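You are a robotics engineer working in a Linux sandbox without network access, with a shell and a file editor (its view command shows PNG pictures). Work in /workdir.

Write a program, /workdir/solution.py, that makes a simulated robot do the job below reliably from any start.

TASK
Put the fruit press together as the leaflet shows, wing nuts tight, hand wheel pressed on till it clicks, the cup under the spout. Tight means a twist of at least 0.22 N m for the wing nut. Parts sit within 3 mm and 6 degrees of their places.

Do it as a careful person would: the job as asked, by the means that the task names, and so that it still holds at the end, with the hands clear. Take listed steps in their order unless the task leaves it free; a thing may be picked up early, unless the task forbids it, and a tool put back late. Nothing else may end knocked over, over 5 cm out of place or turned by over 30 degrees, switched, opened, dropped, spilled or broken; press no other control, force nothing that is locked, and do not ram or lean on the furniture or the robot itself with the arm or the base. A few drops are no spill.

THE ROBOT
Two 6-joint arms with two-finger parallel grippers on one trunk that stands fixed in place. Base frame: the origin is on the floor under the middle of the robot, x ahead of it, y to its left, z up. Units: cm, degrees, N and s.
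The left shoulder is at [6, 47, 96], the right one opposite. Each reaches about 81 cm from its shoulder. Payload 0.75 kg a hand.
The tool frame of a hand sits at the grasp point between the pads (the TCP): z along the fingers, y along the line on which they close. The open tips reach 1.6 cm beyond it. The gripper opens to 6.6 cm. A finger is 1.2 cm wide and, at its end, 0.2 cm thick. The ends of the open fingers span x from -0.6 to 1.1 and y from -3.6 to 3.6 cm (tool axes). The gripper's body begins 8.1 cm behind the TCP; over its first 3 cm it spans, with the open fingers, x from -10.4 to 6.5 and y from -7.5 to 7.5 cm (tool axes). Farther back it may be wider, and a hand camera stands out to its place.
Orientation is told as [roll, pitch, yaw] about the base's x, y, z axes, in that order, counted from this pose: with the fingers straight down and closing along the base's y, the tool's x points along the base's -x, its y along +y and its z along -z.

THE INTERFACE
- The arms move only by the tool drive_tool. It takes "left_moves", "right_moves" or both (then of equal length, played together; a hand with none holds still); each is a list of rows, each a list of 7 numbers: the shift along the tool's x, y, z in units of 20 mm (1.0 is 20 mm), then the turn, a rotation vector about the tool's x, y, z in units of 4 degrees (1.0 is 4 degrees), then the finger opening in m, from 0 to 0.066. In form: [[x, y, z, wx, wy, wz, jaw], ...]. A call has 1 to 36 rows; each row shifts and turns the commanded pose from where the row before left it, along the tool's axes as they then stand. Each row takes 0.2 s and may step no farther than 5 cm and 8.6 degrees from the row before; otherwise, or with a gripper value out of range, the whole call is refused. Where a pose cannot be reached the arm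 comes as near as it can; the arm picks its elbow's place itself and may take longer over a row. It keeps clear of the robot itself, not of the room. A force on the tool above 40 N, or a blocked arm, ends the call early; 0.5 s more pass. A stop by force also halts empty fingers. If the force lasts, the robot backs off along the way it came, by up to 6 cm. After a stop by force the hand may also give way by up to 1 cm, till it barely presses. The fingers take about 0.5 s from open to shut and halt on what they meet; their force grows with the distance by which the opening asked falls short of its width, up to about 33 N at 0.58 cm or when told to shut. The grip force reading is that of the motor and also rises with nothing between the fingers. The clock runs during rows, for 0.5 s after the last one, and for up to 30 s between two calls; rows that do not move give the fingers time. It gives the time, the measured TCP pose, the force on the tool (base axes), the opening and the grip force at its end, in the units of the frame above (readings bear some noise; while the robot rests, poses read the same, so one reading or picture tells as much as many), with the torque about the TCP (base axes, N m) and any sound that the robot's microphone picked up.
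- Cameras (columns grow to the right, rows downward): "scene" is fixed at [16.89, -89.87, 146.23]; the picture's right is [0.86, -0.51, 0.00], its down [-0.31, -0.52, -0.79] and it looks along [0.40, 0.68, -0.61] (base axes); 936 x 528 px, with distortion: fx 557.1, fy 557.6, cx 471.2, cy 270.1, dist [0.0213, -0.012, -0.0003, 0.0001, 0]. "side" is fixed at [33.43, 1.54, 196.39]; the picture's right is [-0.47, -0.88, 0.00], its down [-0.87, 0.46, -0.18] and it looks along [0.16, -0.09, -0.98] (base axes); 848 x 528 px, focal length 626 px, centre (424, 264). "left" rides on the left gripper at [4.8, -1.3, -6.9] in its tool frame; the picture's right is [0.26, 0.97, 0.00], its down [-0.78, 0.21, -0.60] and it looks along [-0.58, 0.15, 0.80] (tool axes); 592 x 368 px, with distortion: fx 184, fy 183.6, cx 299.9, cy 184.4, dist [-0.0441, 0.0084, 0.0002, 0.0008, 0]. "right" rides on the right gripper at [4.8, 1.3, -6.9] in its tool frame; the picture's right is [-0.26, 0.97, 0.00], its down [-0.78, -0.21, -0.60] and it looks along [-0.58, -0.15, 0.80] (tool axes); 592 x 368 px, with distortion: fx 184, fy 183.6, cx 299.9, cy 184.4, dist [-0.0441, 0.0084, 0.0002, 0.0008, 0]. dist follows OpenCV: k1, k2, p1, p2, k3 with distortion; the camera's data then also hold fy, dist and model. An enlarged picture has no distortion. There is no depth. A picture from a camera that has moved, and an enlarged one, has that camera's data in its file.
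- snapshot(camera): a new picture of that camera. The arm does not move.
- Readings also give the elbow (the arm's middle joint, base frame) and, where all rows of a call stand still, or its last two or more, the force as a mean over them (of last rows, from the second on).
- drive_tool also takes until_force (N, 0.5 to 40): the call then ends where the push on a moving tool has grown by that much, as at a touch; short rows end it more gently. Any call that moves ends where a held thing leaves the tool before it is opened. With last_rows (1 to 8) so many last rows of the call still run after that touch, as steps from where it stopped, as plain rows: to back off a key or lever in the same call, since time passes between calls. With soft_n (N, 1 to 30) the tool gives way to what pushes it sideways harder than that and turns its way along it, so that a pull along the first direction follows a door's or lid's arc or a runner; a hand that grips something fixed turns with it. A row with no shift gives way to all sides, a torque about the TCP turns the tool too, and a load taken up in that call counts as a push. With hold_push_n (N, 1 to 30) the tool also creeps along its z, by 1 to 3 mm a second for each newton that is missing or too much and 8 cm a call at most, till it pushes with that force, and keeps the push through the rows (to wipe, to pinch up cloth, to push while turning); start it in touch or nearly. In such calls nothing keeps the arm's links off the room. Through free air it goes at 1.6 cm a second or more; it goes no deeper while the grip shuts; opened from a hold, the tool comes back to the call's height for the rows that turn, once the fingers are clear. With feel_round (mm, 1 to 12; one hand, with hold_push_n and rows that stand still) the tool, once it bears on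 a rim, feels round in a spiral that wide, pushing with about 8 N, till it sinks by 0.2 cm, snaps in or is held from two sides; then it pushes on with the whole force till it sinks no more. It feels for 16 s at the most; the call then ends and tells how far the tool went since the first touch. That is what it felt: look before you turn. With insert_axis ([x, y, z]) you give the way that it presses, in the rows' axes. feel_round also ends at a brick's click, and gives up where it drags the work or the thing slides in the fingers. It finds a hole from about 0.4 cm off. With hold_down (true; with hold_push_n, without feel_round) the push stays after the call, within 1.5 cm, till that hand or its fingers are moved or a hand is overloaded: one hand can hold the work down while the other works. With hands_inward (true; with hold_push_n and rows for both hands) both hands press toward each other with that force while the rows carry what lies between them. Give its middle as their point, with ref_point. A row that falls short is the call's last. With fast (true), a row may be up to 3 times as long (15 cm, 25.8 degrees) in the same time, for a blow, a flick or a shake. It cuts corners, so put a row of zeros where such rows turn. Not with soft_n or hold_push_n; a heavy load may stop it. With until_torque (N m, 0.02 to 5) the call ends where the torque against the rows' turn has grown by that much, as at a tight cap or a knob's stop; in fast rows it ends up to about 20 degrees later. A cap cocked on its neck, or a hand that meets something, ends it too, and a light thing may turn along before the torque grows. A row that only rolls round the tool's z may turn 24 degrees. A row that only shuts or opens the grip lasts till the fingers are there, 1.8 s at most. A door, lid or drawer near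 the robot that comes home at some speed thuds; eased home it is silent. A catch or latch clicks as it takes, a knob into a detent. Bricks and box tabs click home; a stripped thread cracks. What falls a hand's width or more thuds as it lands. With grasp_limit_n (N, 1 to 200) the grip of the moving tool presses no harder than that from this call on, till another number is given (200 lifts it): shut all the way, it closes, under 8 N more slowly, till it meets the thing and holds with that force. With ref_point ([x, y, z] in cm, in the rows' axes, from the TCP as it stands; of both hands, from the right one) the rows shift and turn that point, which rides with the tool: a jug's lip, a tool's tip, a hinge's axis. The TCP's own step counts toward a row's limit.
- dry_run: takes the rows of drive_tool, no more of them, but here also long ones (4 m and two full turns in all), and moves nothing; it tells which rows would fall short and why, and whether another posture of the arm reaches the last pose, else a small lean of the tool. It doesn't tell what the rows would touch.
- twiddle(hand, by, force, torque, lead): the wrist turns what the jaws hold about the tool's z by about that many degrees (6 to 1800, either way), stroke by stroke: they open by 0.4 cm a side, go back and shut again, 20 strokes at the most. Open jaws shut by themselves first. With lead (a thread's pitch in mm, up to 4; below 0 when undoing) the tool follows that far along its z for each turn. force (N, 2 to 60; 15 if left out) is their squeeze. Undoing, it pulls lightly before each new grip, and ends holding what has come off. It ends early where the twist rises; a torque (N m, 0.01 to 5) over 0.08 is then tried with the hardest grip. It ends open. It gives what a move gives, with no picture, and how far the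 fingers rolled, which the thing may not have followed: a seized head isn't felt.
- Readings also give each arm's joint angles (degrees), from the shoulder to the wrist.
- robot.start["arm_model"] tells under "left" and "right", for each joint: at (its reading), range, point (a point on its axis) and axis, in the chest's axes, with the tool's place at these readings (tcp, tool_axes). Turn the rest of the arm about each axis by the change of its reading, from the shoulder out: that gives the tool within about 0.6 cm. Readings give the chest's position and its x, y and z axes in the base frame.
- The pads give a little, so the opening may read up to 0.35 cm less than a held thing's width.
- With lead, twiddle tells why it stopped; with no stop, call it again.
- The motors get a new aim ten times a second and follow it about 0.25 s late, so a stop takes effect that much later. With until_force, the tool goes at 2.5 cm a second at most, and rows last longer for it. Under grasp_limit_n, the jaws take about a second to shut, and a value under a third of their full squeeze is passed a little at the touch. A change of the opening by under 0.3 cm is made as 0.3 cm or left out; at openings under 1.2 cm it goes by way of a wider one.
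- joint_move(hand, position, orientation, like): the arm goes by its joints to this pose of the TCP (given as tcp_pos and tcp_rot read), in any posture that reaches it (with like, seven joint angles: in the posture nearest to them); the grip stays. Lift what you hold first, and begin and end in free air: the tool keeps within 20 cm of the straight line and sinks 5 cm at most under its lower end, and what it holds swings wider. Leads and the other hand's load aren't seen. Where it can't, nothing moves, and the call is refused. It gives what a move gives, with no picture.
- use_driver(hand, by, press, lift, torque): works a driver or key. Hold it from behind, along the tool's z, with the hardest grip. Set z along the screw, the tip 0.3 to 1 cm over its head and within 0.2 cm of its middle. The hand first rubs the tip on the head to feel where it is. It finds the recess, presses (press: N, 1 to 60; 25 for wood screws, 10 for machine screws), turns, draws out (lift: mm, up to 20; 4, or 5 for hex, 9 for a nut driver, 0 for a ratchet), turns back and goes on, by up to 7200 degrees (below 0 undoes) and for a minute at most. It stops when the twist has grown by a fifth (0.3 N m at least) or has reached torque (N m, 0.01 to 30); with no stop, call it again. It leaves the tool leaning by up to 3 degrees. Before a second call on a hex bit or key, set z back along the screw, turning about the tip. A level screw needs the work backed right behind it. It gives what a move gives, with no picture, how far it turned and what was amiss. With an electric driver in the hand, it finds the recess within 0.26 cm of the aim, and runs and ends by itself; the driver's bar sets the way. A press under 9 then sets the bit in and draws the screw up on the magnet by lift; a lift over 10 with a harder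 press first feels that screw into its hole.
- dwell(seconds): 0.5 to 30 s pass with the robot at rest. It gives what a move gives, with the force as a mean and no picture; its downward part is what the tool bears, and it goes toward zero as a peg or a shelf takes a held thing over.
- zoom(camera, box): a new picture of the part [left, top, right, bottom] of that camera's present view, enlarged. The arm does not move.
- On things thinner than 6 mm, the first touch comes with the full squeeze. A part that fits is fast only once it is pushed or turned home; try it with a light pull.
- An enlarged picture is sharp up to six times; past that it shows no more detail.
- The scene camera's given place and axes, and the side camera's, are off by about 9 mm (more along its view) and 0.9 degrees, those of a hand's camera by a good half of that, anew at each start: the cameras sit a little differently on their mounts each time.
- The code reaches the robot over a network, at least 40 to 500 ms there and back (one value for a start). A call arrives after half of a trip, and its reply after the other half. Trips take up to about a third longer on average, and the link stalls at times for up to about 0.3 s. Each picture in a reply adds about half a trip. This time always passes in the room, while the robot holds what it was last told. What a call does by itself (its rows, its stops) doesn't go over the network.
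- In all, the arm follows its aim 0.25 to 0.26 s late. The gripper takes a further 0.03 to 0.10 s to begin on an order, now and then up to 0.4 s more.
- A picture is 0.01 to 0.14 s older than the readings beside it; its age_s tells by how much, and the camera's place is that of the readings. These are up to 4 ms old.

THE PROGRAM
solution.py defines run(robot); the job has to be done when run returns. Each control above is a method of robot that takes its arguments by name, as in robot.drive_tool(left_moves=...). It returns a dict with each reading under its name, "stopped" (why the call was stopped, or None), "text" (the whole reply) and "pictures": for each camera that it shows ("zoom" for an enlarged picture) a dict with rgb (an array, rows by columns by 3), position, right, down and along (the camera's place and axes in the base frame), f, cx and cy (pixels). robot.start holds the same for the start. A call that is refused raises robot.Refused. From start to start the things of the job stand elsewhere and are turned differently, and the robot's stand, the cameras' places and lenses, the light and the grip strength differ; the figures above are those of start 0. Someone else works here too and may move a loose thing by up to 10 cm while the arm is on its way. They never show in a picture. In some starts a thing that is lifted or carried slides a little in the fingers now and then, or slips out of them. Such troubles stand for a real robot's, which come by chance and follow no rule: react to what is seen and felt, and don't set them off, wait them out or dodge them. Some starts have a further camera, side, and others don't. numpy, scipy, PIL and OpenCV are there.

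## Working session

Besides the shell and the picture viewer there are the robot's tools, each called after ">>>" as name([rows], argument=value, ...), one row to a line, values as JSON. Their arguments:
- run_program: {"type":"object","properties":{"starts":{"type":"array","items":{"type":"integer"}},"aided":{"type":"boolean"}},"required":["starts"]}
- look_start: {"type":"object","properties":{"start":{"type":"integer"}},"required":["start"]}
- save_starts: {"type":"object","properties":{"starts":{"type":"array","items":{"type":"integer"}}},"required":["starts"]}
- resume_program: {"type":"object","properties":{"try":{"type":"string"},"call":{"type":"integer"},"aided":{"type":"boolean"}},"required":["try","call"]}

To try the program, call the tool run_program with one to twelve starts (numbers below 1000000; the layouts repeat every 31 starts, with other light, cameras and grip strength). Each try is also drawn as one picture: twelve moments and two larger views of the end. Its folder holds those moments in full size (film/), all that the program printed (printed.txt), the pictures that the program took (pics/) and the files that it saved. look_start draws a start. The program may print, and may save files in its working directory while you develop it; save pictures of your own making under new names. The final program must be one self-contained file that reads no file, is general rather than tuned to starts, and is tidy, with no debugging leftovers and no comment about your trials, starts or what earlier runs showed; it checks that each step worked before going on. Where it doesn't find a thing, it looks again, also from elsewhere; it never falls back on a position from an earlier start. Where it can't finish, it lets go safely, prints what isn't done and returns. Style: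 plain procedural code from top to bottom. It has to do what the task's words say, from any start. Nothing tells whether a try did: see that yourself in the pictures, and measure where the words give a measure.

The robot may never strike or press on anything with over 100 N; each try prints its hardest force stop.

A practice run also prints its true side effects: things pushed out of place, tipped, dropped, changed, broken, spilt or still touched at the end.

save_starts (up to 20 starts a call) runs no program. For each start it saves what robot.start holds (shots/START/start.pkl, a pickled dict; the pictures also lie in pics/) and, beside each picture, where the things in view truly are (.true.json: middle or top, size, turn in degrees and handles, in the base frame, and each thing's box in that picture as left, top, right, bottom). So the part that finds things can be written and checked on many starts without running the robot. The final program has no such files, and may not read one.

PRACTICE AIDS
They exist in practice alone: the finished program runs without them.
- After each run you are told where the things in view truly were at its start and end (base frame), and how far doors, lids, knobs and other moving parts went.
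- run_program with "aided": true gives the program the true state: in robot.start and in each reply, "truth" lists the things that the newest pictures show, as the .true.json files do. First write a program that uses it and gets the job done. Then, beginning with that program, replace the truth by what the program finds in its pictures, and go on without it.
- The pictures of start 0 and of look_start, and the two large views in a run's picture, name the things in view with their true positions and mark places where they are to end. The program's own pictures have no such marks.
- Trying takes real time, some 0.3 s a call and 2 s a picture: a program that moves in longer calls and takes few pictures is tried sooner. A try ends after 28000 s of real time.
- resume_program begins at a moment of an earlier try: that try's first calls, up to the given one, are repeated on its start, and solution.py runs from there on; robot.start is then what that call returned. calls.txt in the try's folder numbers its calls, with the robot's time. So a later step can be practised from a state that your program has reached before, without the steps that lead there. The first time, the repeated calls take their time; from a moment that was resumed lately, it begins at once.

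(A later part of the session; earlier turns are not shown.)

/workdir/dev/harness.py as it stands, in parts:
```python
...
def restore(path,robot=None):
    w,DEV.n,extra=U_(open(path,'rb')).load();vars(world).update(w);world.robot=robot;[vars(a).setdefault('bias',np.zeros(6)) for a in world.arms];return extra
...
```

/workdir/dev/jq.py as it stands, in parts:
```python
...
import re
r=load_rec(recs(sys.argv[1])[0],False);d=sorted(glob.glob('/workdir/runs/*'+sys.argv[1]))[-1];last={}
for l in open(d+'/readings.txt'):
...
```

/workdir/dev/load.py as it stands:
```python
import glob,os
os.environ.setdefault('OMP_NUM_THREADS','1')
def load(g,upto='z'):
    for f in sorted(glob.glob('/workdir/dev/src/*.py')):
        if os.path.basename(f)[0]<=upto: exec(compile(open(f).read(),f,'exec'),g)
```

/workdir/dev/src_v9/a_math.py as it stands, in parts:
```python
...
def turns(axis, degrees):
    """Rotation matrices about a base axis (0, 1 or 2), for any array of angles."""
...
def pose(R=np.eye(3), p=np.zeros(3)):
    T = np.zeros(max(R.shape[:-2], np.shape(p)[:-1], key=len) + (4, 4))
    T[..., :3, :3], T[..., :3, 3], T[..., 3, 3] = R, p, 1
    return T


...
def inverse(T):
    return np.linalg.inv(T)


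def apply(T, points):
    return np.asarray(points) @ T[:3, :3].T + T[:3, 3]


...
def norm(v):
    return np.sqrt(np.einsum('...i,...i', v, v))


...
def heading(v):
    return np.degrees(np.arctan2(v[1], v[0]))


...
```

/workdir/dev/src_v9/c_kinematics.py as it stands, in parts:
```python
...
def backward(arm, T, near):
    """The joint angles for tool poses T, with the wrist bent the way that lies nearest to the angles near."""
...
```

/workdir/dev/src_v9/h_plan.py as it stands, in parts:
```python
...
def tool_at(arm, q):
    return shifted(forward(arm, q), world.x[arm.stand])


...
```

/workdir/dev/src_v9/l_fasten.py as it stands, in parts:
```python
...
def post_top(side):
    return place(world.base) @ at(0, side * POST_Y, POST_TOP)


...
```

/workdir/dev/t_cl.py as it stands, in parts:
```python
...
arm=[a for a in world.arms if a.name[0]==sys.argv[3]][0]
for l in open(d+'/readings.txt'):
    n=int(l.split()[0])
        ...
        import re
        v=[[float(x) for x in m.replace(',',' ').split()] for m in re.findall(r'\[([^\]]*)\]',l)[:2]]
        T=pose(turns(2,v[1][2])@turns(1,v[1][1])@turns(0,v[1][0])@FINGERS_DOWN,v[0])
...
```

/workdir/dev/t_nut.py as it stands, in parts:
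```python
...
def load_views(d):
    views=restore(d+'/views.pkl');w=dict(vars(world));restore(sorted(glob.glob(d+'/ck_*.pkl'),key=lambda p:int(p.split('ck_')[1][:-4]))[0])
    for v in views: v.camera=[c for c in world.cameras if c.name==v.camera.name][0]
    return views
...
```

```bash
cd /workdir/dev; for s in 191 192 195 206 208 211 213 214 215 217 199; do echo "== $s"; grep -E "swings|inspect nut" ../runs/054_start$s/log.txt | awk '/swings/{n=NF; printf "%s n=%d idle:",$1,NF-2; for(i=4;i<=9;i++) printf " %s",$i; printf " ... "; for(i=n-11;i<=n;i++) printf " %s",$i; print ""; next} {if ($0 ~ /1[89]\./) print substr($0,1,75)}' | sed 's/  */ /g'; done
```

```text
== 191
[155] inspect nut [-19.6 6.31 0.89] lean 90.0 
[342] inspect nut [-19.6 6.31 0.88] lean 90.0 
[444] inspect nut [-19.23 18.5 0.86] lean 90.0 
[870] inspect nut [ 0. 9.81 19.19] lean 0.4 
[870] n=93 idle: 179:-0.03o 158:0.07o 136:0.03o 114:0.05o 93:0.09o 71:0.11o ... 114:0.16/1.06 93:0.17/1.05 71:0.13/1.05 201:-0.12o 179:0.15/1.06 158:0.09/1.05 136:0.04/1.05 114:0.13/1.05 93:0.16/1.05 71:0.14/1.05 201:-0.10o 179:0.89/1.97
[1069] inspect nut [ 0.01 -9.78 19.19] lean 0.2 
[1069] n=107 idle: 261:0.09o 241:0.05o 221:0.03o 200:0.10o 180:0.01o 160:0.11o ... 241:0.10/1.20 221:0.08/1.20 200:0.07/1.20 180:0.11/1.23 160:0.13/1.20 282:-0.06o 261:0.12/1.36 241:0.13/1.06 221:0.10/1.06 200:0.12/1.05 180:0.43/1.13 160:inf/1.30
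== 192
[992] inspect nut [-0.02 9.78 19.98] lean 0.5 
[1252] inspect nut [-0.02 9.76 19.2 ] lean 0.1 
[1252] n=180 idle: 165:0.13o 148:0.06o 130:0.08o 113:0.11o 95:0.11o 183:-0.13o ... 130:-0.08/2.86 113:-0.25/2.35 95:-0.37/1.46 183:-0.11o 165:0.44/3.09 148:0.42/3.04 130:0.04/2.87 113:-0.20/2.35 95:-0.43/1.48 183:-0.09o 165:0.40/3.13 148:0.68/3.08
[1275] inspect nut [-18.77 -15.36 0.93] lean 90.0 
[1318] inspect nut [-0. -9.79 19.94] lean 0.4 
[1380] inspect nut [ 0. -9.78 19.72] lean 0.3 
[1380] n=42 idle: 254:0.12o 235:0.05o 216:0.04o 197:0.06o 178:0.10o 159:0.15o ... 235:0.08/1.22 216:0.12/1.21 197:0.10/1.21 178:0.11/1.21 159:0.16/1.21 273:-0.11o 254:0.11/1.07 235:0.12/1.05 216:0.08/1.04 197:0.08/1.02 178:0.21/1.02 159:inf/1.02
[1426] inspect nut [-0.01 -9.79 19.61] lean 0.8 
[1426] n=28 idle: 254:0.09o 235:0.07o 216:0.06o 197:0.04o 178:0.08o 159:0.10o ... 235:0.13/1.24 216:0.10/1.22 197:0.09/1.22 178:0.13/1.22 159:0.14/1.22 273:-0.11o 254:0.11/1.09 235:0.10/1.07 216:0.10/1.07 197:0.07/1.05 178:0.13/1.05 159:inf/1.05
[1454] inspect nut [-0.01 -9.79 19.54] lean 0.6 
[1454] n=14 idle: 254:0.11o 235:0.10o 216:0.01o 197:0.06o 178:0.08o 159:0.20o ... 235:0.10o 216:0.01o 197:0.06o 178:0.08o 159:0.20o 273:-0.11o 254:0.10/3.15 235:0.16/3.04 216:0.07/1.07 197:0.10/1.05 178:0.08/1.05 159:0.70/1.05
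[1481] inspect nut [ 0. -9.78 19.48] lean 0.1 
[1481] n=14 idle: 254:0.08o 235:0.08o 216:0.10o 197:-0.02o 178:0.08o 159:0.14o ... 235:0.08o 216:0.10o 197:-0.02o 178:0.08o 159:0.14o 273:-0.10o 254:0.12/3.15 235:0.10/3.13 216:0.09/3.13 197:0.05/3.11 178:0.17/3.11 159:0.73/3.11
[1517] inspect nut [-0. -9.79 19.41] lean 0.5 
[1517] n=21 idle: 254:0.09o 235:0.10o 216:0.04o 197:0.08o 178:0.09o 159:0.24o ... 235:0.12/1.22 216:0.08/1.22 197:0.09/1.22 178:0.13/1.22 159:0.45/1.22 273:-0.13o 254:0.12/1.09 235:0.14/1.07 216:0.00/1.05 197:0.05/1.05 178:0.14/1.05 159:inf/1.04
== 195
[824] inspect nut [ 0.03 9.79 19.95] lean 0.5 
[953] inspect nut [ 0.02 9.79 19.2 ] lean 0.5 
[953] n=93 idle: 181:0.12o 160:0.05o 139:0.06o 118:0.08o 97:0.16o 76:0.09o ... 118:0.14/1.05 97:0.18/1.05 76:0.13/1.05 202:-0.15o 181:0.19/1.07 160:0.09/1.07 139:0.04/1.05 118:0.14/1.05 97:0.16/1.05 76:0.15/1.05 202:-0.17o 181:0.71/2.15
[993] inspect nut [-0.03 -9.75 19.96] lean 0.1 
[1127] inspect nut [-0.04 -9.77 19.23] lean 0.3 
[1127] n=98 idle: 262:0.07o 242:0.03o 221:0.05o 200:0.10o 180:0.10o 159:0.10o ... 242:0.17/1.07 221:0.00/1.07 200:0.09/1.07 180:0.12/1.07 159:0.19/1.07 283:-0.11o 262:0.45/2.65 242:0.50/2.88 221:0.43/3.05 200:0.21/2.95 180:-0.09/2.48 159:inf/1.50
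== 206
[893] inspect nut [-0.01 9.77 19.94] lean 0.6 
[1042] inspect nut [-0.02 9.77 19.23] lean 0.2 
[1042] n=106 idle: 176:0.10o 155:0.06o 133:0.04o 112:0.09o 91:0.11o 69:0.10o ... 112:0.12/1.10 91:0.12/1.08 69:0.12/1.08 197:-0.10o 176:0.25/1.39 155:0.16/1.39 133:0.12/1.36 112:0.13/1.10 91:0.14/1.08 69:0.14/1.08 197:-0.07o 176:0.78/2.49
[1086] inspect nut [ 0.02 -9.8 19.91] lean 0.6 
[1240] inspect nut [ 0.01 -9.81 19.18] lean 0.1 
[1240] n=112 idle: 258:-0.01o 239:0.07o 219:0.03o 199:0.07o 180:0.06o 160:0.11o ... 239:0.13/3.10 219:0.06/3.08 199:0.09/3.10 180:0.13/3.10 160:0.26/3.08 278:-0.12o 258:0.05/1.19 239:0.13/1.19 219:0.18/1.21 199:0.22/1.19 180:0.44/1.43 160:0.97/1.67
== 208
[725] inspect nut [-0.01 9.77 19.93] lean 0.3 
[865] inspect nut [-0.02 9.79 19.19] lean 0.2 
[865] n=100 idle: 179:0.09o 158:0.03o 137:0.03o 116:0.05o 95:0.10o 74:0.11o ... 116:0.12/1.06 95:0.20/1.06 74:0.15/1.06 200:-0.12o 179:0.16/1.06 158:0.14/1.06 137:0.09/1.06 116:0.13/1.06 95:0.22/1.06 74:0.24/1.06 200:-0.08o 179:0.79/1.98
[932] inspect nut [-0.01 -9.83 19.98] lean 0.8 
[1078] inspect nut [-0.01 -9.8 19.22] lean 0.4 
[1078] n=105 idle: 265:0.10o 244:0.08o 223:0.03o 202:0.07o 181:0.08o 160:0.14o ... 244:0.16/1.06 223:0.10/1.06 202:0.16/1.06 181:0.23/1.06 160:0.18/1.06 286:-0.09o 265:0.54/2.59 244:0.45/2.98 223:0.22/3.00 202:-0.02/2.75 181:-0.31/1.99 160:inf/1.15
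== 211
[820] inspect nut [-0.03 9.78 19.94] lean 0.4 
[979] inspect nut [-0.02 9.78 19.23] lean 0.3 
[979] n=110 idle: 169:0.07o 147:0.05o 126:0.08o 104:0.11o 82:0.04o 190:-0.04o ... 147:0.07/3.20 126:0.05/3.20 104:0.15/3.20 82:0.16/3.20 190:-0.09o 169:0.09/1.25 147:0.10/1.25 126:0.08/1.25 104:0.17/1.25 82:0.23/1.25 190:-0.07o 169:0.56/3.04
[1019] inspect nut [ 0.01 -9.78 19.95] lean 0.5 
[1154] inspect nut [-0.02 -9.8 19.2 ] lean 0.1 
[1154] n=98 idle: 256:0.10o 237:0.06o 217:0.07o 198:0.03o 179:0.11o 159:0.10o ... 237:0.10/1.05 217:0.08/1.05 198:0.10/1.05 179:0.18/1.05 159:0.16/1.05 275:-0.11o 256:0.34/3.12 237:0.27/3.16 217:0.08/3.00 198:-0.14/2.57 179:-0.32/1.72 159:inf/1.09
== 213
[801] inspect nut [ 0.04 9.8 19.92] lean 0.4 
[986] inspect nut [ 0.02 9.8 19.22] lean 0.4 
[986] n=134 idle: 173:0.08o 155:0.08o 136:-0.01o 117:0.08o 99:0.11o 80:0.09o ... 80:0.12/3.06 192:-0.12o 173:0.16/1.12 155:0.15/1.12 136:0.09/1.12 117:0.12/1.14 99:0.10/1.14 80:0.18/1.16 192:-0.09o 173:0.41/2.88 155:0.16/3.16 136:inf/3.18
[1203] inspect nut [-0.02 -9.79 19.21] lean 0.4 
[1203] n=128 idle: 255:0.08o 235:0.05o 216:0.05o 197:0.07o 177:0.09o 158:0.09o ... 197:0.06/1.06 177:0.10/1.06 158:0.11/1.06 274:-0.08o 255:0.12/3.12 235:0.12/3.12 216:0.09/3.08 197:0.10/3.00 177:0.07/2.96 158:nan/1.04 274:-0.12o 255:0.83/3.12
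== 214
[862] inspect nut [-0. 9.78 19.9 ] lean 0.7 
[991] inspect nut [ 0. 9.78 19.17] lean 0.4 
[991] n=93 idle: 180:0.09o 160:0.05o 139:0.05o 118:0.08o 98:0.12o 77:0.07o ... 118:0.07/1.06 98:0.13/1.06 77:0.17/1.06 201:-0.08o 180:0.19/1.06 160:0.14/1.06 139:0.02/1.06 118:0.11/1.06 98:0.14/1.06 77:0.14/1.06 201:-0.11o 180:0.62/1.95
[1064] inspect nut [-0.01 -9.79 19.91] lean 0.5 
[1157] n=68 idle: 262:0.09o 242:0.10o 221:0.06o 200:0.09o 180:0.11o 159:0.09o ... 283:-0.08o 262:0.13/0.00 242:0.05/0.00 221:0.04/0.00 200:0.10/0.00 180:0.14/0.00 159:0.12/0.00 283:-0.16o 262:0.17/0.00 242:0.18/0.00 221:0.15/0.00 200:nan/0.00
[1242] inspect nut [-0.01 -9.79 19.18] lean 0.5 
[1242] n=55 idle: 262:0.08o 242:0.10o 221:0.06o 200:0.10o 180:0.07o 159:0.11o ... 200:0.07/1.18 180:0.08/1.18 159:0.12/1.18 283:-0.06o 262:0.04/1.15 242:0.11/1.18 221:0.09/1.18 200:0.10/1.18 180:0.12/1.18 159:0.12/1.18 283:-0.09o 262:0.68/2.72
== 215
[827] inspect nut [-0.01 9.79 19.95] lean 0.3 
[942] inspect nut [-0. 9.79 19.27] lean 0.4 
[942] n=83 idle: 176:0.10o 155:0.10o 133:0.05o 112:0.11o 91:0.10o 69:0.10o ... 176:0.12/1.06 155:0.11/1.04 133:0.09/0.95 112:0.15/0.90 91:0.33/0.87 69:0.38/0.87 197:-0.06o 176:0.10/1.06 155:0.07/1.04 133:0.05/0.95 112:0.22/0.87 91:inf/0.84
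[981] inspect nut [ 0. -9.78 19.96] lean 0.8 
[1112] n=98 idle: 258:0.11o 238:0.09o 218:0.03o 199:0.04o 179:0.11o 159:0.06o ... 238:0.16/1.06 218:-0.06/1.06 199:0.07/1.06 179:0.18/1.06 159:0.17/1.06 277:-0.09o 258:0.10/0.00 238:0.12/0.00 218:0.13/0.00 199:0.24/0.06 179:0.42/0.00 159:0.41/0.11
[1145] inspect nut [-0.02 -9.77 19.22] lean 0.5 
[1145] n=17 idle: 258:0.12o 238:0.07o 218:0.04o 199:0.03o 179:0.07o 159:0.07o ... 179:0.07o 159:0.07o 277:-0.08o 258:-0.05/2.38 238:nan/1.06 277:-0.10o 258:0.15/0.28 238:0.08/0.00 218:0.04/0.00 199:0.31/0.00 179:0.42/0.00 159:0.54/0.06
== 217
[1017] inspect nut [-0.02 9.83 19.97] lean 1.0 
[1303] inspect nut [ 0.01 9.8 19.24] lean 0.9 
[1303] n=191 idle: 160:0.07o 139:0.00o 118:0.05o 97:0.05o 181:-0.07o 160:0.12/1.22 ... 181:-0.06o 160:0.09/1.05 139:0.07/1.02 118:0.15/0.99 97:nan/0.00 181:-0.05o 160:0.30/3.11 139:0.01/2.79 118:0.12/1.00 97:0.18/0.99 181:-0.08o 160:0.42/3.06
[1346] inspect nut [ 0. -9.78 19.96] lean 0.2 
[1392] inspect nut [ 0.06 -9.82 19.71] lean 0.3 
[1392] n=28 idle: 254:0.08o 235:0.10o 216:0.01o 197:0.06o 178:0.10o 159:0.09o ... 235:nan/1.05 273:-0.12o 254:0.13/0.00 235:0.14/0.00 216:0.05/0.00 197:0.13/0.03 178:0.18/0.09 159:0.46/0.09 273:-0.07o 254:0.47/0.78 235:0.12/0.58 216:0.54/0.46
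[1548] inspect nut [ 0. -9.77 19.23] lean 0.4 
[1548] n=112 idle: 254:0.07o 235:0.06o 216:0.05o 197:0.03o 178:0.09o 159:0.11o ... 197:0.06/1.19 178:0.12/1.19 159:0.15/1.19 273:-0.11o 254:0.21/1.05 235:0.14/1.05 216:0.08/1.05 197:0.07/1.07 178:0.13/1.05 159:0.18/1.07 273:-0.10o 254:0.60/3.11
== 199
[1198] inspect nut [-0. 9.78 19.92] lean 0.5 
[1335] inspect nut [-0.01 9.78 19.19] lean 0.5 
[1335] n=97 idle: 180:0.11o 159:0.08o 138:0.06o 118:0.12o 97:0.12o 76:0.11o ... 76:0.12/0.00 200:-0.11o 180:nan/0.37 200:-0.12o 180:0.13/0.41 159:0.08/0.41 138:0.10/0.41 118:0.07/0.41 97:0.11/0.41 76:0.13/0.41 200:-0.12o 180:0.64/1.92
[1378] inspect nut [-0.01 -9.76 19.94] lean 0.8 
[1519] inspect nut [-0.02 -9.78 19.21] lean 0.3 
[1519] n=100 idle: 263:0.09o 242:0.05o 221:0.06o 201:0.04o 180:0.10o 159:0.09o ... 201:0.11/1.04 180:0.14/1.04 159:0.20/1.04 283:-0.10o 263:0.13/1.07 242:0.15/1.07 221:0.11/1.07 201:0.10/1.07 180:0.17/1.07 159:0.16/1.07 283:-0.06o 263:0.56/2.00
```

```bash
cd /workdir/dev; cat > sw.py <<'E'
# sw.py run from to: tightening steps: azimuth, axis point of the tool against the post, force in tool axes
import sys,io,re
from harness import *
d=sorted(glob.glob('/workdir/runs/*'+sys.argv[1]))[-1];a,b=int(sys.argv[2]),int(sys.argv[3])
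f=max([f for f in glob.glob(d+'/ck_*.pkl') if int(f[len(d)+4:-4])<=a],key=lambda f:int(f[len(d)+4:-4]));restore(f)
for l in open(d+'/readings.txt'):
    w=l.split();n=int(w[0])
    if a<=n<=b and 'tighten' in w[2]:
        arm=[x for x in world.arms if x.name[0]==w[3]][0]
        v=[np.array([float(x) for x in m.replace(',',' ').split()]) for m in re.findall(r'\[([^\]]*)\]',l)[:4]]
        T=pose(turns(2,v[1][2])@turns(1,v[1][1])@turns(0,v[1][0])@FINGERS_DOWN,v[0])
        q=backward(arm,T,NEUTRAL);T=tool_at(arm,q+world.x[arm.error])
        P=min([post_top(s) for s in (1,-1)],key=lambda P:norm(P[:3,3]-T[:3,3]));p=apply(inverse(T),P[:3,3])
        print(n,w[2].split('<')[0][:6],f'az{heading(-T[:3,2])%360:.0f} post(up,y,z) {PAD_X_OFFSET-p[0]:.2f} {p[1]:.2f} {p[2]:.2f}'.replace('up','x'),'F',(T[:3,:3].T@v[2]).round().astype(int),f'Tz {v[3][2]:.2f} gap',l.split(']')[4][:6].strip(),'elb %.0f'%q[2],'STOP'*('stopped' in l))
E
python sw.py 054_start192 1340 1376 | sed 's/post(x,y,z)//'; echo; python sw.py 054_start215 920 937 | sed 's/post(x,y,z)//'; echo;  python sw.py 054_start214 1128 1157 | sed 's/post(x,y,z)//'
```

```text
1340 shut az273  -1.39 -0.15 -1.14 F [-1 -3  5] Tz 0.14 gap 1.09 elb 58 
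1341 swing az253  -1.30 -0.22 -1.08 F [ 3 -7  4] Tz 0.15 gap 1.09 elb 82 
1342 swing az234  -1.27 -0.21 -0.96 F [ 3 -5  5] Tz 0.14 gap 1.09 elb 97 
1343 swing az215  -1.23 -0.12 -0.88 F [ 4 -2  6] Tz 0.09 gap 1.07 elb 104 
1344 swing az196  -1.22 0.01 -0.84 F [-1 -1 -1] Tz 0.07 gap 1.07 elb 103 
1345 swing az177  -1.24 0.09 -0.94 F [-1 -4 -4] Tz 0.15 gap 1.07 elb 95 
1346 swing az158  -1.27 0.09 -1.00 F [-2 -5 -3] Tz 0.15 gap 1.07 elb 80 
1347 set_ja az157  -1.63 0.22 -0.88 F [-6 -9 -8] Tz 0.81 gap 5.02 elb 80 
1348 swing az273  -1.30 -0.09 -0.47 F [-2  9  0] Tz -0.09 gap 5.17 elb 59 
1349 shut az273  -1.29 -0.11 -0.46 F [-2  5 -1] Tz -0.05 gap 3.16 elb 58 
1350 swing az254  -1.20 -0.17 -0.42 F [ 3 -3 -2] Tz 0.09 gap 3.13 elb 82 
1351 swing az235  -1.15 -0.21 -0.29 F [ 3  0 -3] Tz 0.11 gap 3.13 elb 98 
1352 swing az216  -1.11 -0.09 -0.21 F [3 0 3] Tz 0.10 gap 3.13 elb 105 
1353 swing az196  -1.12 -0.01 -0.19 F [-1 -2 -3] Tz 0.09 gap 3.13 elb 105 
1354 swing az177  -1.13 0.10 -0.25 F [-1 -2 -1] Tz 0.10 gap 3.13 elb 97 
1355 swing az159  -1.16 0.09 -0.32 F [-2 -3  0] Tz 0.12 gap 3.13 elb 81 
1356 set_ja az158  -1.12 0.06 -0.32 F [0 0 0] Tz 0.17 gap 5.2 elb 81 
1357 swing az273  -1.33 -0.09 -0.43 F [-2  9  0] Tz -0.11 gap 5.2 elb 59 
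1358 shut az273  -1.35 -0.13 -0.45 F [-3 10  0] Tz -0.09 gap 1.22 elb 58 
1359 swing az254  -1.28 -0.22 -0.39 F [ 2 -2 -2] Tz 0.13 gap 1.22 elb 82 
1360 swing az235  -1.21 -0.24 -0.29 F [ 3  0 -4] Tz 0.08 gap 1.22 elb 98 
1361 swing az216  -1.17 -0.15 -0.25 F [ 2  0 -5] Tz 0.12 gap 1.21 elb 105 
1362 swing az196  -1.18 -0.03 -0.25 F [-2 -2 -8] Tz 0.10 gap 1.21 elb 105 
1363 swing az177  -1.20 0.06 -0.28 F [-2 -4 -3] Tz 0.11 gap 1.21 elb 97 
1364 swing az158  -1.25 0.08 -0.36 F [-2 -5  0] Tz 0.16 gap 1.21 elb 81 
1365 set_ja az157  -1.17 0.19 -0.35 F [ 0 -1 -1] Tz 0.01 gap 5.2 elb 81 
1366 swing az272  -1.25 -0.04 -0.43 F [-2  9  0] Tz -0.11 gap 5.2 elb 59 
1367 shut az273  -1.26 -0.12 -1.15 F [-2  4  4] Tz -0.10 gap 1.09 elb 58 
1368 swing az254  -1.19 -0.20 -1.09 F [ 3 -4  1] Tz 0.11 gap 1.07 elb 82 
1369 swing az234  -1.14 -0.20 -1.01 F [ 3 -3 -1] Tz 0.12 gap 1.05 elb 96 
1370 swing az215  -1.08 -0.12 -1.02 F [ 4 -2  0] Tz 0.08 gap 1.04 elb 103 
1371 swing az196  -1.09 -0.00 -1.10 F [-1 -3 -6] Tz 0.08 gap 1.02 elb 103 
1372 swing az177  -1.09 0.05 -1.17 F [-1 -6 -6] Tz 0.21 gap 1.02 elb 95 
1373 swing az159  -1.17 0.11 -1.21 F [-1  1 -1] Tz -0.09 gap 1.02 elb 81 STOP
1374 rest az159  -1.18 0.11 -1.19 F [ 4 -2 -3] Tz -0.03 gap 1.02 elb 81 
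1375 set_ja az160  -1.71 -0.23 -1.23 F [3 1 0] Tz -0.04 gap 5.24 elb 81 
1376 glide az160  -3.06 -0.49 3.01 F [3 6 3] Tz 0.10 gap 5.24 elb 86 

920 swing az197  -0.93 -0.07 -0.48 F [-3 13 -1] Tz -0.09 gap 5.18 elb 37 
921 shut az197  -0.86 -0.17 -1.03 F [  0 -10   5] Tz 0.20 gap 1.09 elb 37 
922 swing az176  -0.86 -0.06 -1.03 F [ 4 -6  3] Tz 0.12 gap 1.06 elb 71 
923 swing az154  -0.84 -0.04 -1.23 F [ 2  1 -3] Tz 0.11 gap 1.04 elb 87 
924 swing az132  -0.82 -0.01 -1.57 F [0 0 4] Tz 0.09 gap 0.95 elb 91 
925 swing az111  -0.79 0.01 -1.80 F [-3 -4 -6] Tz 0.15 gap 0.9 elb 84 
926 swing az89  -0.76 0.04 -1.96 F [ -4 -15 -11] Tz 0.33 gap 0.87 elb 67 
927 swing az68  -0.71 0.07 -2.03 F [  0 -23  -5] Tz 0.38 gap 0.87 elb 30 
928 set_ja az68  -0.75 -0.07 -1.90 F [-1 -2 -1] Tz 0.05 gap 5.15 elb 29 
929 swing az197  -0.89 0.03 -0.54 F [-2 13 -2] Tz -0.06 gap 5.15 elb 36 
930 shut az198  -0.76 -0.13 -1.07 F [-1  1  2] Tz -0.01 gap 1.06 elb 36 
931 swing az176  -0.76 -0.06 -1.04 F [ 5 -5  2] Tz 0.10 gap 1.06 elb 71 
932 swing az154  -0.76 -0.01 -1.21 F [ 3 -1 -1] Tz 0.07 gap 1.04 elb 87 
933 swing az133  -0.75 -0.02 -1.55 F [ 1 -1  6] Tz 0.05 gap 0.95 elb 91 
934 swing az111  -0.71 0.01 -1.86 F [ -2  -7 -11] Tz 0.22 gap 0.87 elb 84 
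935 swing az91  -0.76 0.05 -2.14 F [-1  2  0] Tz -0.10 gap 0.84 elb 69 STOP
936 rest az91  -0.79 0.05 -2.18 F [  4 -10 -11] Tz 0.23 gap 0.84 elb 68 
937 set_ja az91  -1.30 -0.14 -2.41 F [2 0 1] Tz -0.06 gap 5.18 elb 67 

1128 swing az180  -1.12 -0.09 -0.39 F [-3 -1  3] Tz 0.13 gap 3.07 elb 88 
1129 swing az160  -1.14 -0.14 -0.39 F [-2 -1  3] Tz 0.14 gap 3.04 elb 66 
1130 set_ja az160  -0.62 -0.15 -0.37 F [2 8 2] Tz -0.04 gap 5.25 elb 65 
1131 swing az283  -1.08 -0.09 -0.34 F [-2 11 -2] Tz -0.07 gap 5.25 elb 54 
1132 shut az283  -1.12 0.06 -1.19 F [0 4 0] Tz -0.01 gap 1.06 elb 53 STOP
1133 shut az283  -1.12 0.07 -1.19 F [0 3 0] Tz -0.11 gap 1.06 elb 53 
1134 swing az262  -1.12 -0.04 -1.18 F [ 11 -14  11] Tz 0.24 gap 1.06 elb 80 
1135 swing az242  -1.13 -0.05 -1.14 F [ 12 -10  20] Tz 0.22 gap 1.06 elb 95 
1136 swing az221  -1.13 -0.06 -1.10 F [12 -2 28] Tz 0.11 gap 1.06 elb 101 
1137 swing az201  -1.18 -0.06 -1.04 F [ 8  4 19] Tz 0.12 gap 1.06 elb 98 
1138 swing az180  -1.18 -0.06 -1.07 F [6 1 6] Tz 0.17 gap 1.06 elb 86 
1139 swing az160  -1.19 -0.07 -1.10 F [ 4 -4  2] Tz 0.18 gap 1.06 elb 65 
1140 set_ja az160  -2.05 -0.07 -1.05 F [ 3 10  2] Tz -0.02 gap 5.18 elb 65 
1141 swing az283  -2.82 0.03 -0.37 F [-2 10  0] Tz -0.08 gap 5.18 elb 54 
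1142 shut az283  -2.80 0.13 -0.30 F [-1 -3  1] Tz 0.08 gap 0.0 elb 53 
1143 swing az262  -2.74 0.43 -0.39 F [-1 -8  3] Tz 0.13 gap 0.0 elb 80 
1144 swing az241  -2.65 0.45 -0.38 F [ 0 -3  4] Tz 0.05 gap 0.0 elb 96 
1145 swing az221  -2.34 0.27 -0.37 F [ 1 -1  4] Tz 0.04 gap 0.0 elb 103 
1146 swing az201  -2.24 0.25 -0.39 F [-4 -3 -8] Tz 0.10 gap 0.0 elb 100 
1147 swing az180  -2.25 0.25 -0.41 F [-5 -6 -6] Tz 0.14 gap 0.0 elb 88 
1148 swing az159  -2.25 0.20 -0.38 F [ -4 -11  -4] Tz 0.12 gap 0.0 elb 66 
1149 set_ja az159  -2.37 0.01 -0.09 F [4 4 1] Tz 0.04 gap 0.38 elb 66 
1150 swing az282  -2.46 0.26 -0.12 F [-4  5  1] Tz -0.16 gap 0.45 elb 55 
1151 shut az283  -2.13 0.07 -0.10 F [-2  0  0] Tz -0.02 gap 0.0 elb 54 
1152 swing az263  -1.79 0.18 -0.09 F [-1 -1 -5] Tz 0.17 gap 0.0 elb 80 
1153 swing az243  -1.77 0.15 -0.10 F [ -4   4 -16] Tz 0.18 gap 0.0 elb 96 
1154 swing az222  -1.78 0.14 -0.13 F [ -4   1 -26] Tz 0.15 gap 0.0 elb 104 
1155 swing az220  -1.80 0.12 -0.12 F [ -2   1 -14] Tz -0.04 gap 0.0 s elb 104 STOP
1156 set_ja az220  -1.81 0.12 -0.12 F [ -4   0 -21] Tz 0.12 gap 0.0 elb 104 
1157 swing az223  -1.81 0.13 -0.13 F [ -3   1 -15] Tz 0.09 gap 0.0 s elb 104 STOP
```

```bash
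cd /workdir/dev; python sw.py 054_start192 1000 1024 | sed 's/post(x,y,z)//';  python sw.py 054_start192 1180 1192 | sed 's/post(x,y,z)//'; grep -h "stopped in" ../runs/054_start{192,214}/log.txt | sed 's/^\[[0-9]*\] TEXT drive_tool//; s/row [0-9]*//; s/at [0-9]* N//' | cut -c1-330 | sort | uniq -c
```

```text
1000 swing az147  -1.41 0.05 -0.34 F [ 4 -3  9] Tz 0.06 gap 5.19 elb 72 
1001 swing az130  -1.46 0.06 -0.27 F [-3 -2 -8] Tz 0.08 gap 5.19 elb 72 
1002 swing az112  -1.55 0.05 -0.28 F [-2 -6 -8] Tz 0.11 gap 5.19 elb 62 
1003 swing az94  -1.41 0.17 -0.22 F [ -2 -12  -8] Tz 0.11 gap 5.19 elb 38 
1004 swing az183  -1.42 -0.37 -0.51 F [-2 12 -6] Tz -0.13 gap 5.19 elb 37 
1005 shut az183  -1.41 -0.06 -0.34 F [ -1 -11   9] Tz 0.01 gap 1.24 elb 37 
1006 swing az165  -1.38 -0.01 -0.42 F [ 4 -7 11] Tz 0.11 gap 1.21 elb 62 
1007 swing az147  -1.36 -0.01 -0.45 F [ 4 -2  6] Tz 0.07 gap 1.21 elb 72 
1008 swing az130  -1.36 -0.03 -0.43 F [-1 -1 -5] Tz 0.08 gap 1.21 elb 72 
1009 swing az112  -1.33 -0.03 -0.43 F [-1 -6 -9] Tz 0.16 gap 1.21 elb 62 
1010 swing az94  -1.37 -0.00 -0.41 F [ -2 -12  -7] Tz 0.12 gap 1.21 elb 35 
1011 set_ja az94  -1.22 0.00 -0.43 F [ 1 -1 -1] Tz -0.06 gap 5.2 elb 35 
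1012 swing az182  -1.43 -0.16 -0.49 F [-2 12 -7] Tz -0.11 gap 5.2 elb 37 
1013 shut az183  -1.44 -0.05 -0.37 F [-1  2 -2] Tz 0.06 gap 3.13 elb 35 
1014 swing az165  -1.44 -0.01 -0.49 F [ 5 -5  6] Tz 0.10 gap 3.08 elb 61 
1015 swing az147  -1.53 -0.07 -0.90 F [ 0 -3 21] Tz 0.14 gap 1.07 elb 70 STOP
1016 set_ja az147  -1.93 -0.15 -1.01 F [ 4  0 -1] Tz -0.03 gap 5.19 elb 70 
1017 swing az183  -3.42 0.28 -0.51 F [-3 12 -7] Tz -0.10 gap 5.19 elb 34 
1018 shut az183  -3.44 0.35 -0.52 F [-3 11 -7] Tz -0.15 gap 0.0 elb 32 
1019 swing az164  -2.88 0.82 -0.28 F [ 3 -7  9] Tz 0.08 gap 0.0 elb 61 
1020 swing az147  -2.81 1.08 -0.42 F [ 2 -3  5] Tz 0.12 gap 0.0 elb 71 
1021 swing az129  -2.82 1.14 -0.64 F [ -5  -6 -24] Tz 0.37 gap 0.0 elb 72 
1022 swing az111  -2.96 1.06 -0.98 F [ -5 -12 -19] Tz 0.37 gap 0.0 elb 62 
1023 swing az93  -3.03 0.93 -1.20 F [ -5 -18 -13] Tz 0.39 gap 0.0 elb 37 
1024 set_ja az93  -3.43 0.85 -1.40 F [ 1 -3 -1] Tz -0.07 gap 5.24 elb 36 
1180 swing az96  -0.81 -0.03 0.20 F [-2 -3  2] Tz 0.17 gap 1.29 elb 42 
1181 set_ja az96  0.20 -0.03 0.30 F [ 2 10  6] Tz -0.09 gap 5.19 elb 43 
1182 swing az183  -0.80 -0.00 -0.41 F [-2 11 -7] Tz -0.08 gap 5.19 elb 36 
1183 shut az183  -0.84 -0.08 -0.44 F [-1  2 -2] Tz -0.05 gap 3.16 elb 35 
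1184 swing az164  -0.88 -0.07 -0.38 F [  4 -13  22] Tz 0.17 gap 3.13 elb 63 
1185 swing az147  -0.84 -0.08 -0.16 F [ 5 -5 26] Tz 0.10 gap 3.13 elb 73 
1186 swing az131  -0.83 -0.06 0.05 F [-1  1 15] Tz 0.09 gap 3.09 elb 74 
1187 swing az114  -0.82 -0.06 0.13 F [ 0  4 15] Tz 0.13 gap 3.09 elb 65 
1188 swing az97  -0.76 0.01 -0.95 F [-1 14 11] Tz -0.24 gap 1.05 elb 40 STOP
1189 set_ja az97  0.22 0.26 -0.92 F [ 3 11  9] Tz -0.05 gap 5.24 elb 41 
1190 swing az182  -0.78 -0.11 -0.20 F [-1  9 -6] Tz -0.11 gap 5.24 elb 39 
1191 shut az182  -0.68 -0.06 -0.15 F [ 0  5 -2] Tz -0.18 gap 3.15 elb 40 
1192 swing az163  -0.70 -0.03 -0.16 F [  5 -14  26] Tz 0.08 gap 3.08 elb 64 
      1  stopped in  (left hand): the force on the tool passed its limit  (the readings are from after the stop); the commanded pose is now the measured one stopped in row 2 (left hand): the force on the tool passed its limit at 40 N (the readings are from after the stop); the commanded pose is now the measured one
      1  stopped in  (left hand): the force on the tool passed its limit  (the readings are from after the stop); the commanded pose is now the measured one stopped in row 3 (left hand): the force on the tool passed its limit at 40 N (the readings are from after the stop); the commanded pose is now the measured one
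      1  stopped in  (left hand): the force on the tool passed its limit  (the readings are from after the stop); the commanded pose is now the measured one stopped in row 4 (left hand): the force on the tool passed its limit at 40 N (the readings are from after the stop); the commanded pose is now the measured one
      4  stopped in  (left hand): the force on the tool passed its limit  (the readings are from after the stop); the commanded pose is now the measured one stopped in row 5 (left hand): the force on the tool passed its limit at 40 N (the readings are from after the stop); the commanded pose is now the measured one
      1  stopped in  (left hand): the force on the tool passed its limit  (the readings are from after the stop); the commanded pose is now the measured one stopped in row 5 (left hand): the force on the tool passed its limit at 44 N (the readings are from after the stop); the commanded pose is now the measured one
      1  stopped in  (left hand): the force on the tool passed its limit  (the readings are from after the stop); the commanded pose is now the measured one stopped in row 5 (left hand): the force on the tool passed its limit at 54 N (the readings are from after the stop); the commanded pose is now the measured one
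      1  stopped in  (left hand): the held thing left the tool; the commanded pose is now the measured one stopped in row 5 (left hand): the held thing left the tool; the commanded pose is now the measured one
      1  stopped in  (right hand): the force on the tool passed its limit  (the readings are from after the stop); the commanded pose is now the measured one stopped in row 2 (right hand): the force on the tool passed its limit at 41 N (the readings are from after the stop); the commanded pose is now the measured one
      2  stopped in  (right hand): the force on the tool passed its limit  (the readings are from after the stop); the commanded pose is now the measured one stopped in row 3 (right hand): the force on the tool passed its limit at 46 N (the readings are from after the stop); the commanded pose is now the measured one
      2  stopped in  (right hand): the held thing left the tool; the commanded pose is now the measured one stopped in row 4 (right hand): the held thing left the tool; the commanded pose is now the measured one
      1  stopped in  (right hand): the held thing left the tool; the commanded pose is now the measured one stopped in row 6 (right hand): the held thing left the tool; the commanded pose is now the measured one
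      3  stopped in  (right hand): the torque grew by the amount asked; the commanded pose is now the measured one stopped in row 5 (right hand): the torque grew by the amount asked; the commanded pose is now the measured one
```

```bash
cd /workdir/dev; ls; wc -l src/*; cat cfg.py; cat src/l_fasten.py
```

```text
__pycache__
b_patch.py
b_solids_old.py
bad.py
build.py
cam.py
cfg.py
cols.py
cover.py
dbg.py
exp1.py
exp10.py
exp11.py
exp12.py
exp13.py
exp14.py
exp15.py
exp16.py
exp17.py
exp18.py
exp2.py
exp3.py
exp4.py
exp5.py
exp6.py
exp7.py
exp8.py
exp9.py
exp_util.py
fitfing.py
full.py
harness.py
jq.py
kin.py
lay_a.pkl
lay_b.pkl
layouts.py
lg.py
load.py
log.txt
m2.pkl
m3.pkl
meas1.py
meas2.py
meas3.py
meas4.py
meas5.py
mock.py
modelfit.py
models0.py
mon.sh
p1.py
p10.py
p11.py
p12.py
p13.py
p14.py
p15.py
p16.py
p17.py
p18.py
p19.py
p2.py
p20.py
p21.py
p22.py
p23.py
p3.py
p4.py
p5.py
p6.py
p7.py
p8.py
p9.py
patch.py
pk.py
q.sh
rd.sh
rv.py
sh.py
show.py
src
src_v1
src_v2
src_v3
src_v4
src_v5
src_v6
src_v7
src_v8
src_v9
st_jaw.py
st_load.py
sw.py
t1.py
t_a.py
t_arm.py
t_cl.py
t_f.py
t_far.py
t_feas.py
t_feas2.py
t_feas3.py
t_h.py
t_h2.py
t_l.py
t_mf.py
t_nut.py
t_nutfit.py
t_nuthold.py
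t_nutplan.py
t_nutq.py
t_nutroll.py
t_opt.py
t_pick.py
t_plan.py
t_pock.py
t_r.py
t_search.py
t_sh.py
t_sh2.py
t_sh3.py
t_tilt.py
t_top.py
t_why.py
tri.py
vis0.py
why.py
   100 src/a_math.py
   160 src/b_solids.py
    68 src/c_kinematics.py
   111 src/d_parts.py
   139 src/e_state.py
   158 src/f_vision.py
   101 src/g_search.py
   493 src/h_plan.py
   201 src/i_motion.py
   251 src/j_look.py
   327 src/k_handle.py
   139 src/l_fasten.py
   156 src/m_job.py
  2404 total



# ---------------------------------------------------------------- wing nuts and hand wheel
# A nut is turned by the level hand, which swings about the post and takes a new grip for each stroke.

PILOT, PITCH, NUT_TRAVEL, WING_HEIGHT = 0.13, 0.125, 0.92, 1.7
ENOUGH_TWIST, SLIPPING_TWIST, FIRST_TURN = 0.42, 0.2, 66


def post_top(side):
    return place(world.base) @ at(0, side * POST_Y, POST_TOP)


def level_tool(side, azimuth, height):
    """The tool that reaches past the post from that side, its pads that high over the post's top."""
    R = turns(2, azimuth + 180) @ turns(1, 90)
    return post_top(side) @ pose(R, Z * height - R @ [PAD_X_OFFSET, 0, -0.4])


def azimuth_of(arm):
    return heading(place(world.base)[:3, :3].T @ -tool_pose(arm)[:3, 2]) % 360


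def swing_range(arm, side):
    """The least and the greatest azimuth from which the level hand can work at the post."""
    others = scenery(shapes_of([t for t in world.things if t.kind is not NUT and not t.hand]) + room())
    middle, ends = heading(apply(inverse(post_top(side)), arm.shoulder)) % 360, []
    for sign in (-1, 1):
        reach, q = 0, NEUTRAL
        while reach < 66:
            q = joints_for(arm, level_tool(side, middle + sign * (reach + 2), 0.85), q)
            if strain(arm, q) == np.inf or room_left(arm, q, 5.2, others) < TIGHT:
                break
            reach += 2
        ends.append(middle + sign * reach)
    return ends


def nut_arm(side):
    return max(world.arms, key=lambda arm: np.ptp(swing_range(arm, side)) + side * arm.shoulder[1] / 4)


def nut_seat(side=1):
    return seat(at(0, side * POST_Y, POST_TOP - PILOT), ROUND, PILOT, grips=NUT.square_grips, finish=lambda move: start_thread(move, side),
                swings=[about_post(side, share * FIRST_TURN) for share in (1 / 3, 2 / 3, 1)])


def about_post(side, turn):
    """The motion that screws a nut that far down the post."""
    return post_top(side) @ at(yaw=-turn) @ inverse(post_top(side))


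def start_thread(move, side):
    """Turn the held nut on the post's tip, pressing lightly; a pull tells whether the thread has taken."""
    arm = move.arm
    arc = [shifted(about_post(side, turn) @ tool_pose(arm), -0.4 * Z) for turn in np.linspace(0, FIRST_TURN, 24)]
    glide(arm, *arc)
    down = tool_pose(arm)
    glide(arm, shifted(down, Z * 0.9))
    if tool_pose(arm)[2, 3] - down[2, 3] < 0.35:
        move.put.spot.homes = about_post(side, FIRST_TURN) @ np.array(move.put.spot.homes)
        return True
    glide(arm, *[shifted(T, Z * 1.3) for T in arc[::-1]])
    return False


def swing(arm, side, azimuth, height, jaw, **options):
    """Swing the level hand about the post, or about the nut where it has hold of it; tells the twist that the arm then reads."""
    start, postures = azimuth_of(arm), [true_joints(arm)]
    drawn = gap(level_tool(side, start, height), tool_pose(arm))[:3] * [1, 1, 0] * (0.2 < arm.opening < 4)
    for share in easing(int(abs(azimuth - start) / 7.2) + 3):
        postures.append(joints_for(arm, shifted(level_tool(side, start + (azimuth - start) * share, height), drawn), postures[-1]))
    arm.jaw = jaw
    reply = drive(arm, aims_for(arm, postures[1:]), jaw == 0, **options)
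    if reply['stopped']:
        return np.inf if 'torque' in reply['stopped'] else np.nan
    return reply[arm.name + '_ft_torque'][2]


def tighten(arm, nut, side):
    """Run the nut down stroke by stroke until the twist has grown well over that of the idle swing."""
    low, high = swing_range(arm, side)
    steps, slips, misses = np.linspace(high, low, 2 + int((high - low) / 22))[1:], 0, 0
    depth = post_top(side)[2, 3] - place(nut)[2, 3]
    park(other_arm(arm))
    set_jaws(arm, 5.2, may_stop=True, grasp_limit_n=200)
    tool = level_tool(side, (low + high) / 2, WING_HEIGHT - depth)
    near(arm, tool, -4.5 * tool[:3, 2], NEUTRAL)
    glide(arm, shifted(tool, -4.5 * tool[:3, 2]), tool)
    swing(arm, side, high, WING_HEIGHT - depth, 5.2)
    idle = [[swing(arm, side, azimuth, WING_HEIGHT - depth, 5.2)] for azimuth in steps]
    for _ in range(48):
        level = WING_HEIGHT - depth
        swing(arm, side, high, level, 5.2)
        learn(arm, 0.5 * gap(tool_pose(arm), level_tool(side, high, level)), apply(post_top(side), Z * level))
        if shut(arm, 22)['stopped']:
            shut(arm, 22)
        by_tips, misses = arm.opening > 3.1, misses + (arm.opening < 0.1)
        for azimuth, readings in zip(steps, idle):
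            reading = swing(arm, side, azimuth, level, 0, grasp_limit_n=200 if by_tips else 22, until_torque=0.7)
            twist = reading - np.median(readings)
            if not twist < (SLIPPING_TWIST if by_tips else ENOUGH_TWIST):
                break
            readings.append(reading)
        slips += by_tips and twist > SLIPPING_TWIST
        tight = twist > ENOUGH_TWIST or slips > 3
        depth = NUT_TRAVEL if tight else min(depth + PITCH * (0.5 if high - low > 112 else 0.25), NUT_TRAVEL)
        reseat(nut, post_top(side) @ at(z=-depth, yaw=azimuth_of(arm) + 90 * (arm.opening > 3.1)), [0.05, 0.05, 0.25, 1, 1, 15])
        if tight:
            rest(arm)
        set_jaws(arm, 5.2, may_stop=True, grasp_limit_n=200)
        if tight or misses > 2:
            break
    run_back(arm, -4.5 * tool_pose(arm)[:3, 2])
    inspect(nut, [0, 0, 0.3, 0, 0, 20])
    if not tight or post_top(side)[2, 3] - place(nut)[2, 3] < NUT_TRAVEL - 0.25:
        raise Setback('the wing nut is still loose')


def wheel_seat():
    yoke = next((thing for thing in world.things if thing.kind is YOKE and thing.seated), None)
    return seat(at(z=PIN_FOOT + YOKE_HOME * (not yoke)), WHEEL.alike, PIN_TOP - PIN_FOOT, anchor=yoke, finish=press_home)


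def press_home(move):
    """Push the held wheel down, harder and harder until it clicks, righting any tilt and sideways push on the way."""
    arm, hub = move.arm, place(move.thing)[:3, 3]
    reply = rest(arm)
    start, upright = arm.aim, tool_pose(arm)
    for force in np.minimum(np.arange(4, 46, 2.5), 36):
        surplus = (reply[arm.name + '_ft_force'] - Z * force) * [0.5, 0.5, 0.9]
        tilt = gap(tool_pose(arm), upright) * [0, 0, 0, 1, 1, 1]
        aim = arm.aim + bracing(arm, arm.q, surplus, hub - upright[:3, 3]) + correction(arm, tilt, hub)
        reply = drive(arm, np.linspace(arm.aim, aim, 4)[[1, 2, 3, 3]], True)
        clicked = 'snap' in reply['text'] or 'click' in reply['text']
        if clicked or reply['stopped']:
            break
    drive(arm, np.linspace(arm.aim, start, 7), True)
    return clicked
```

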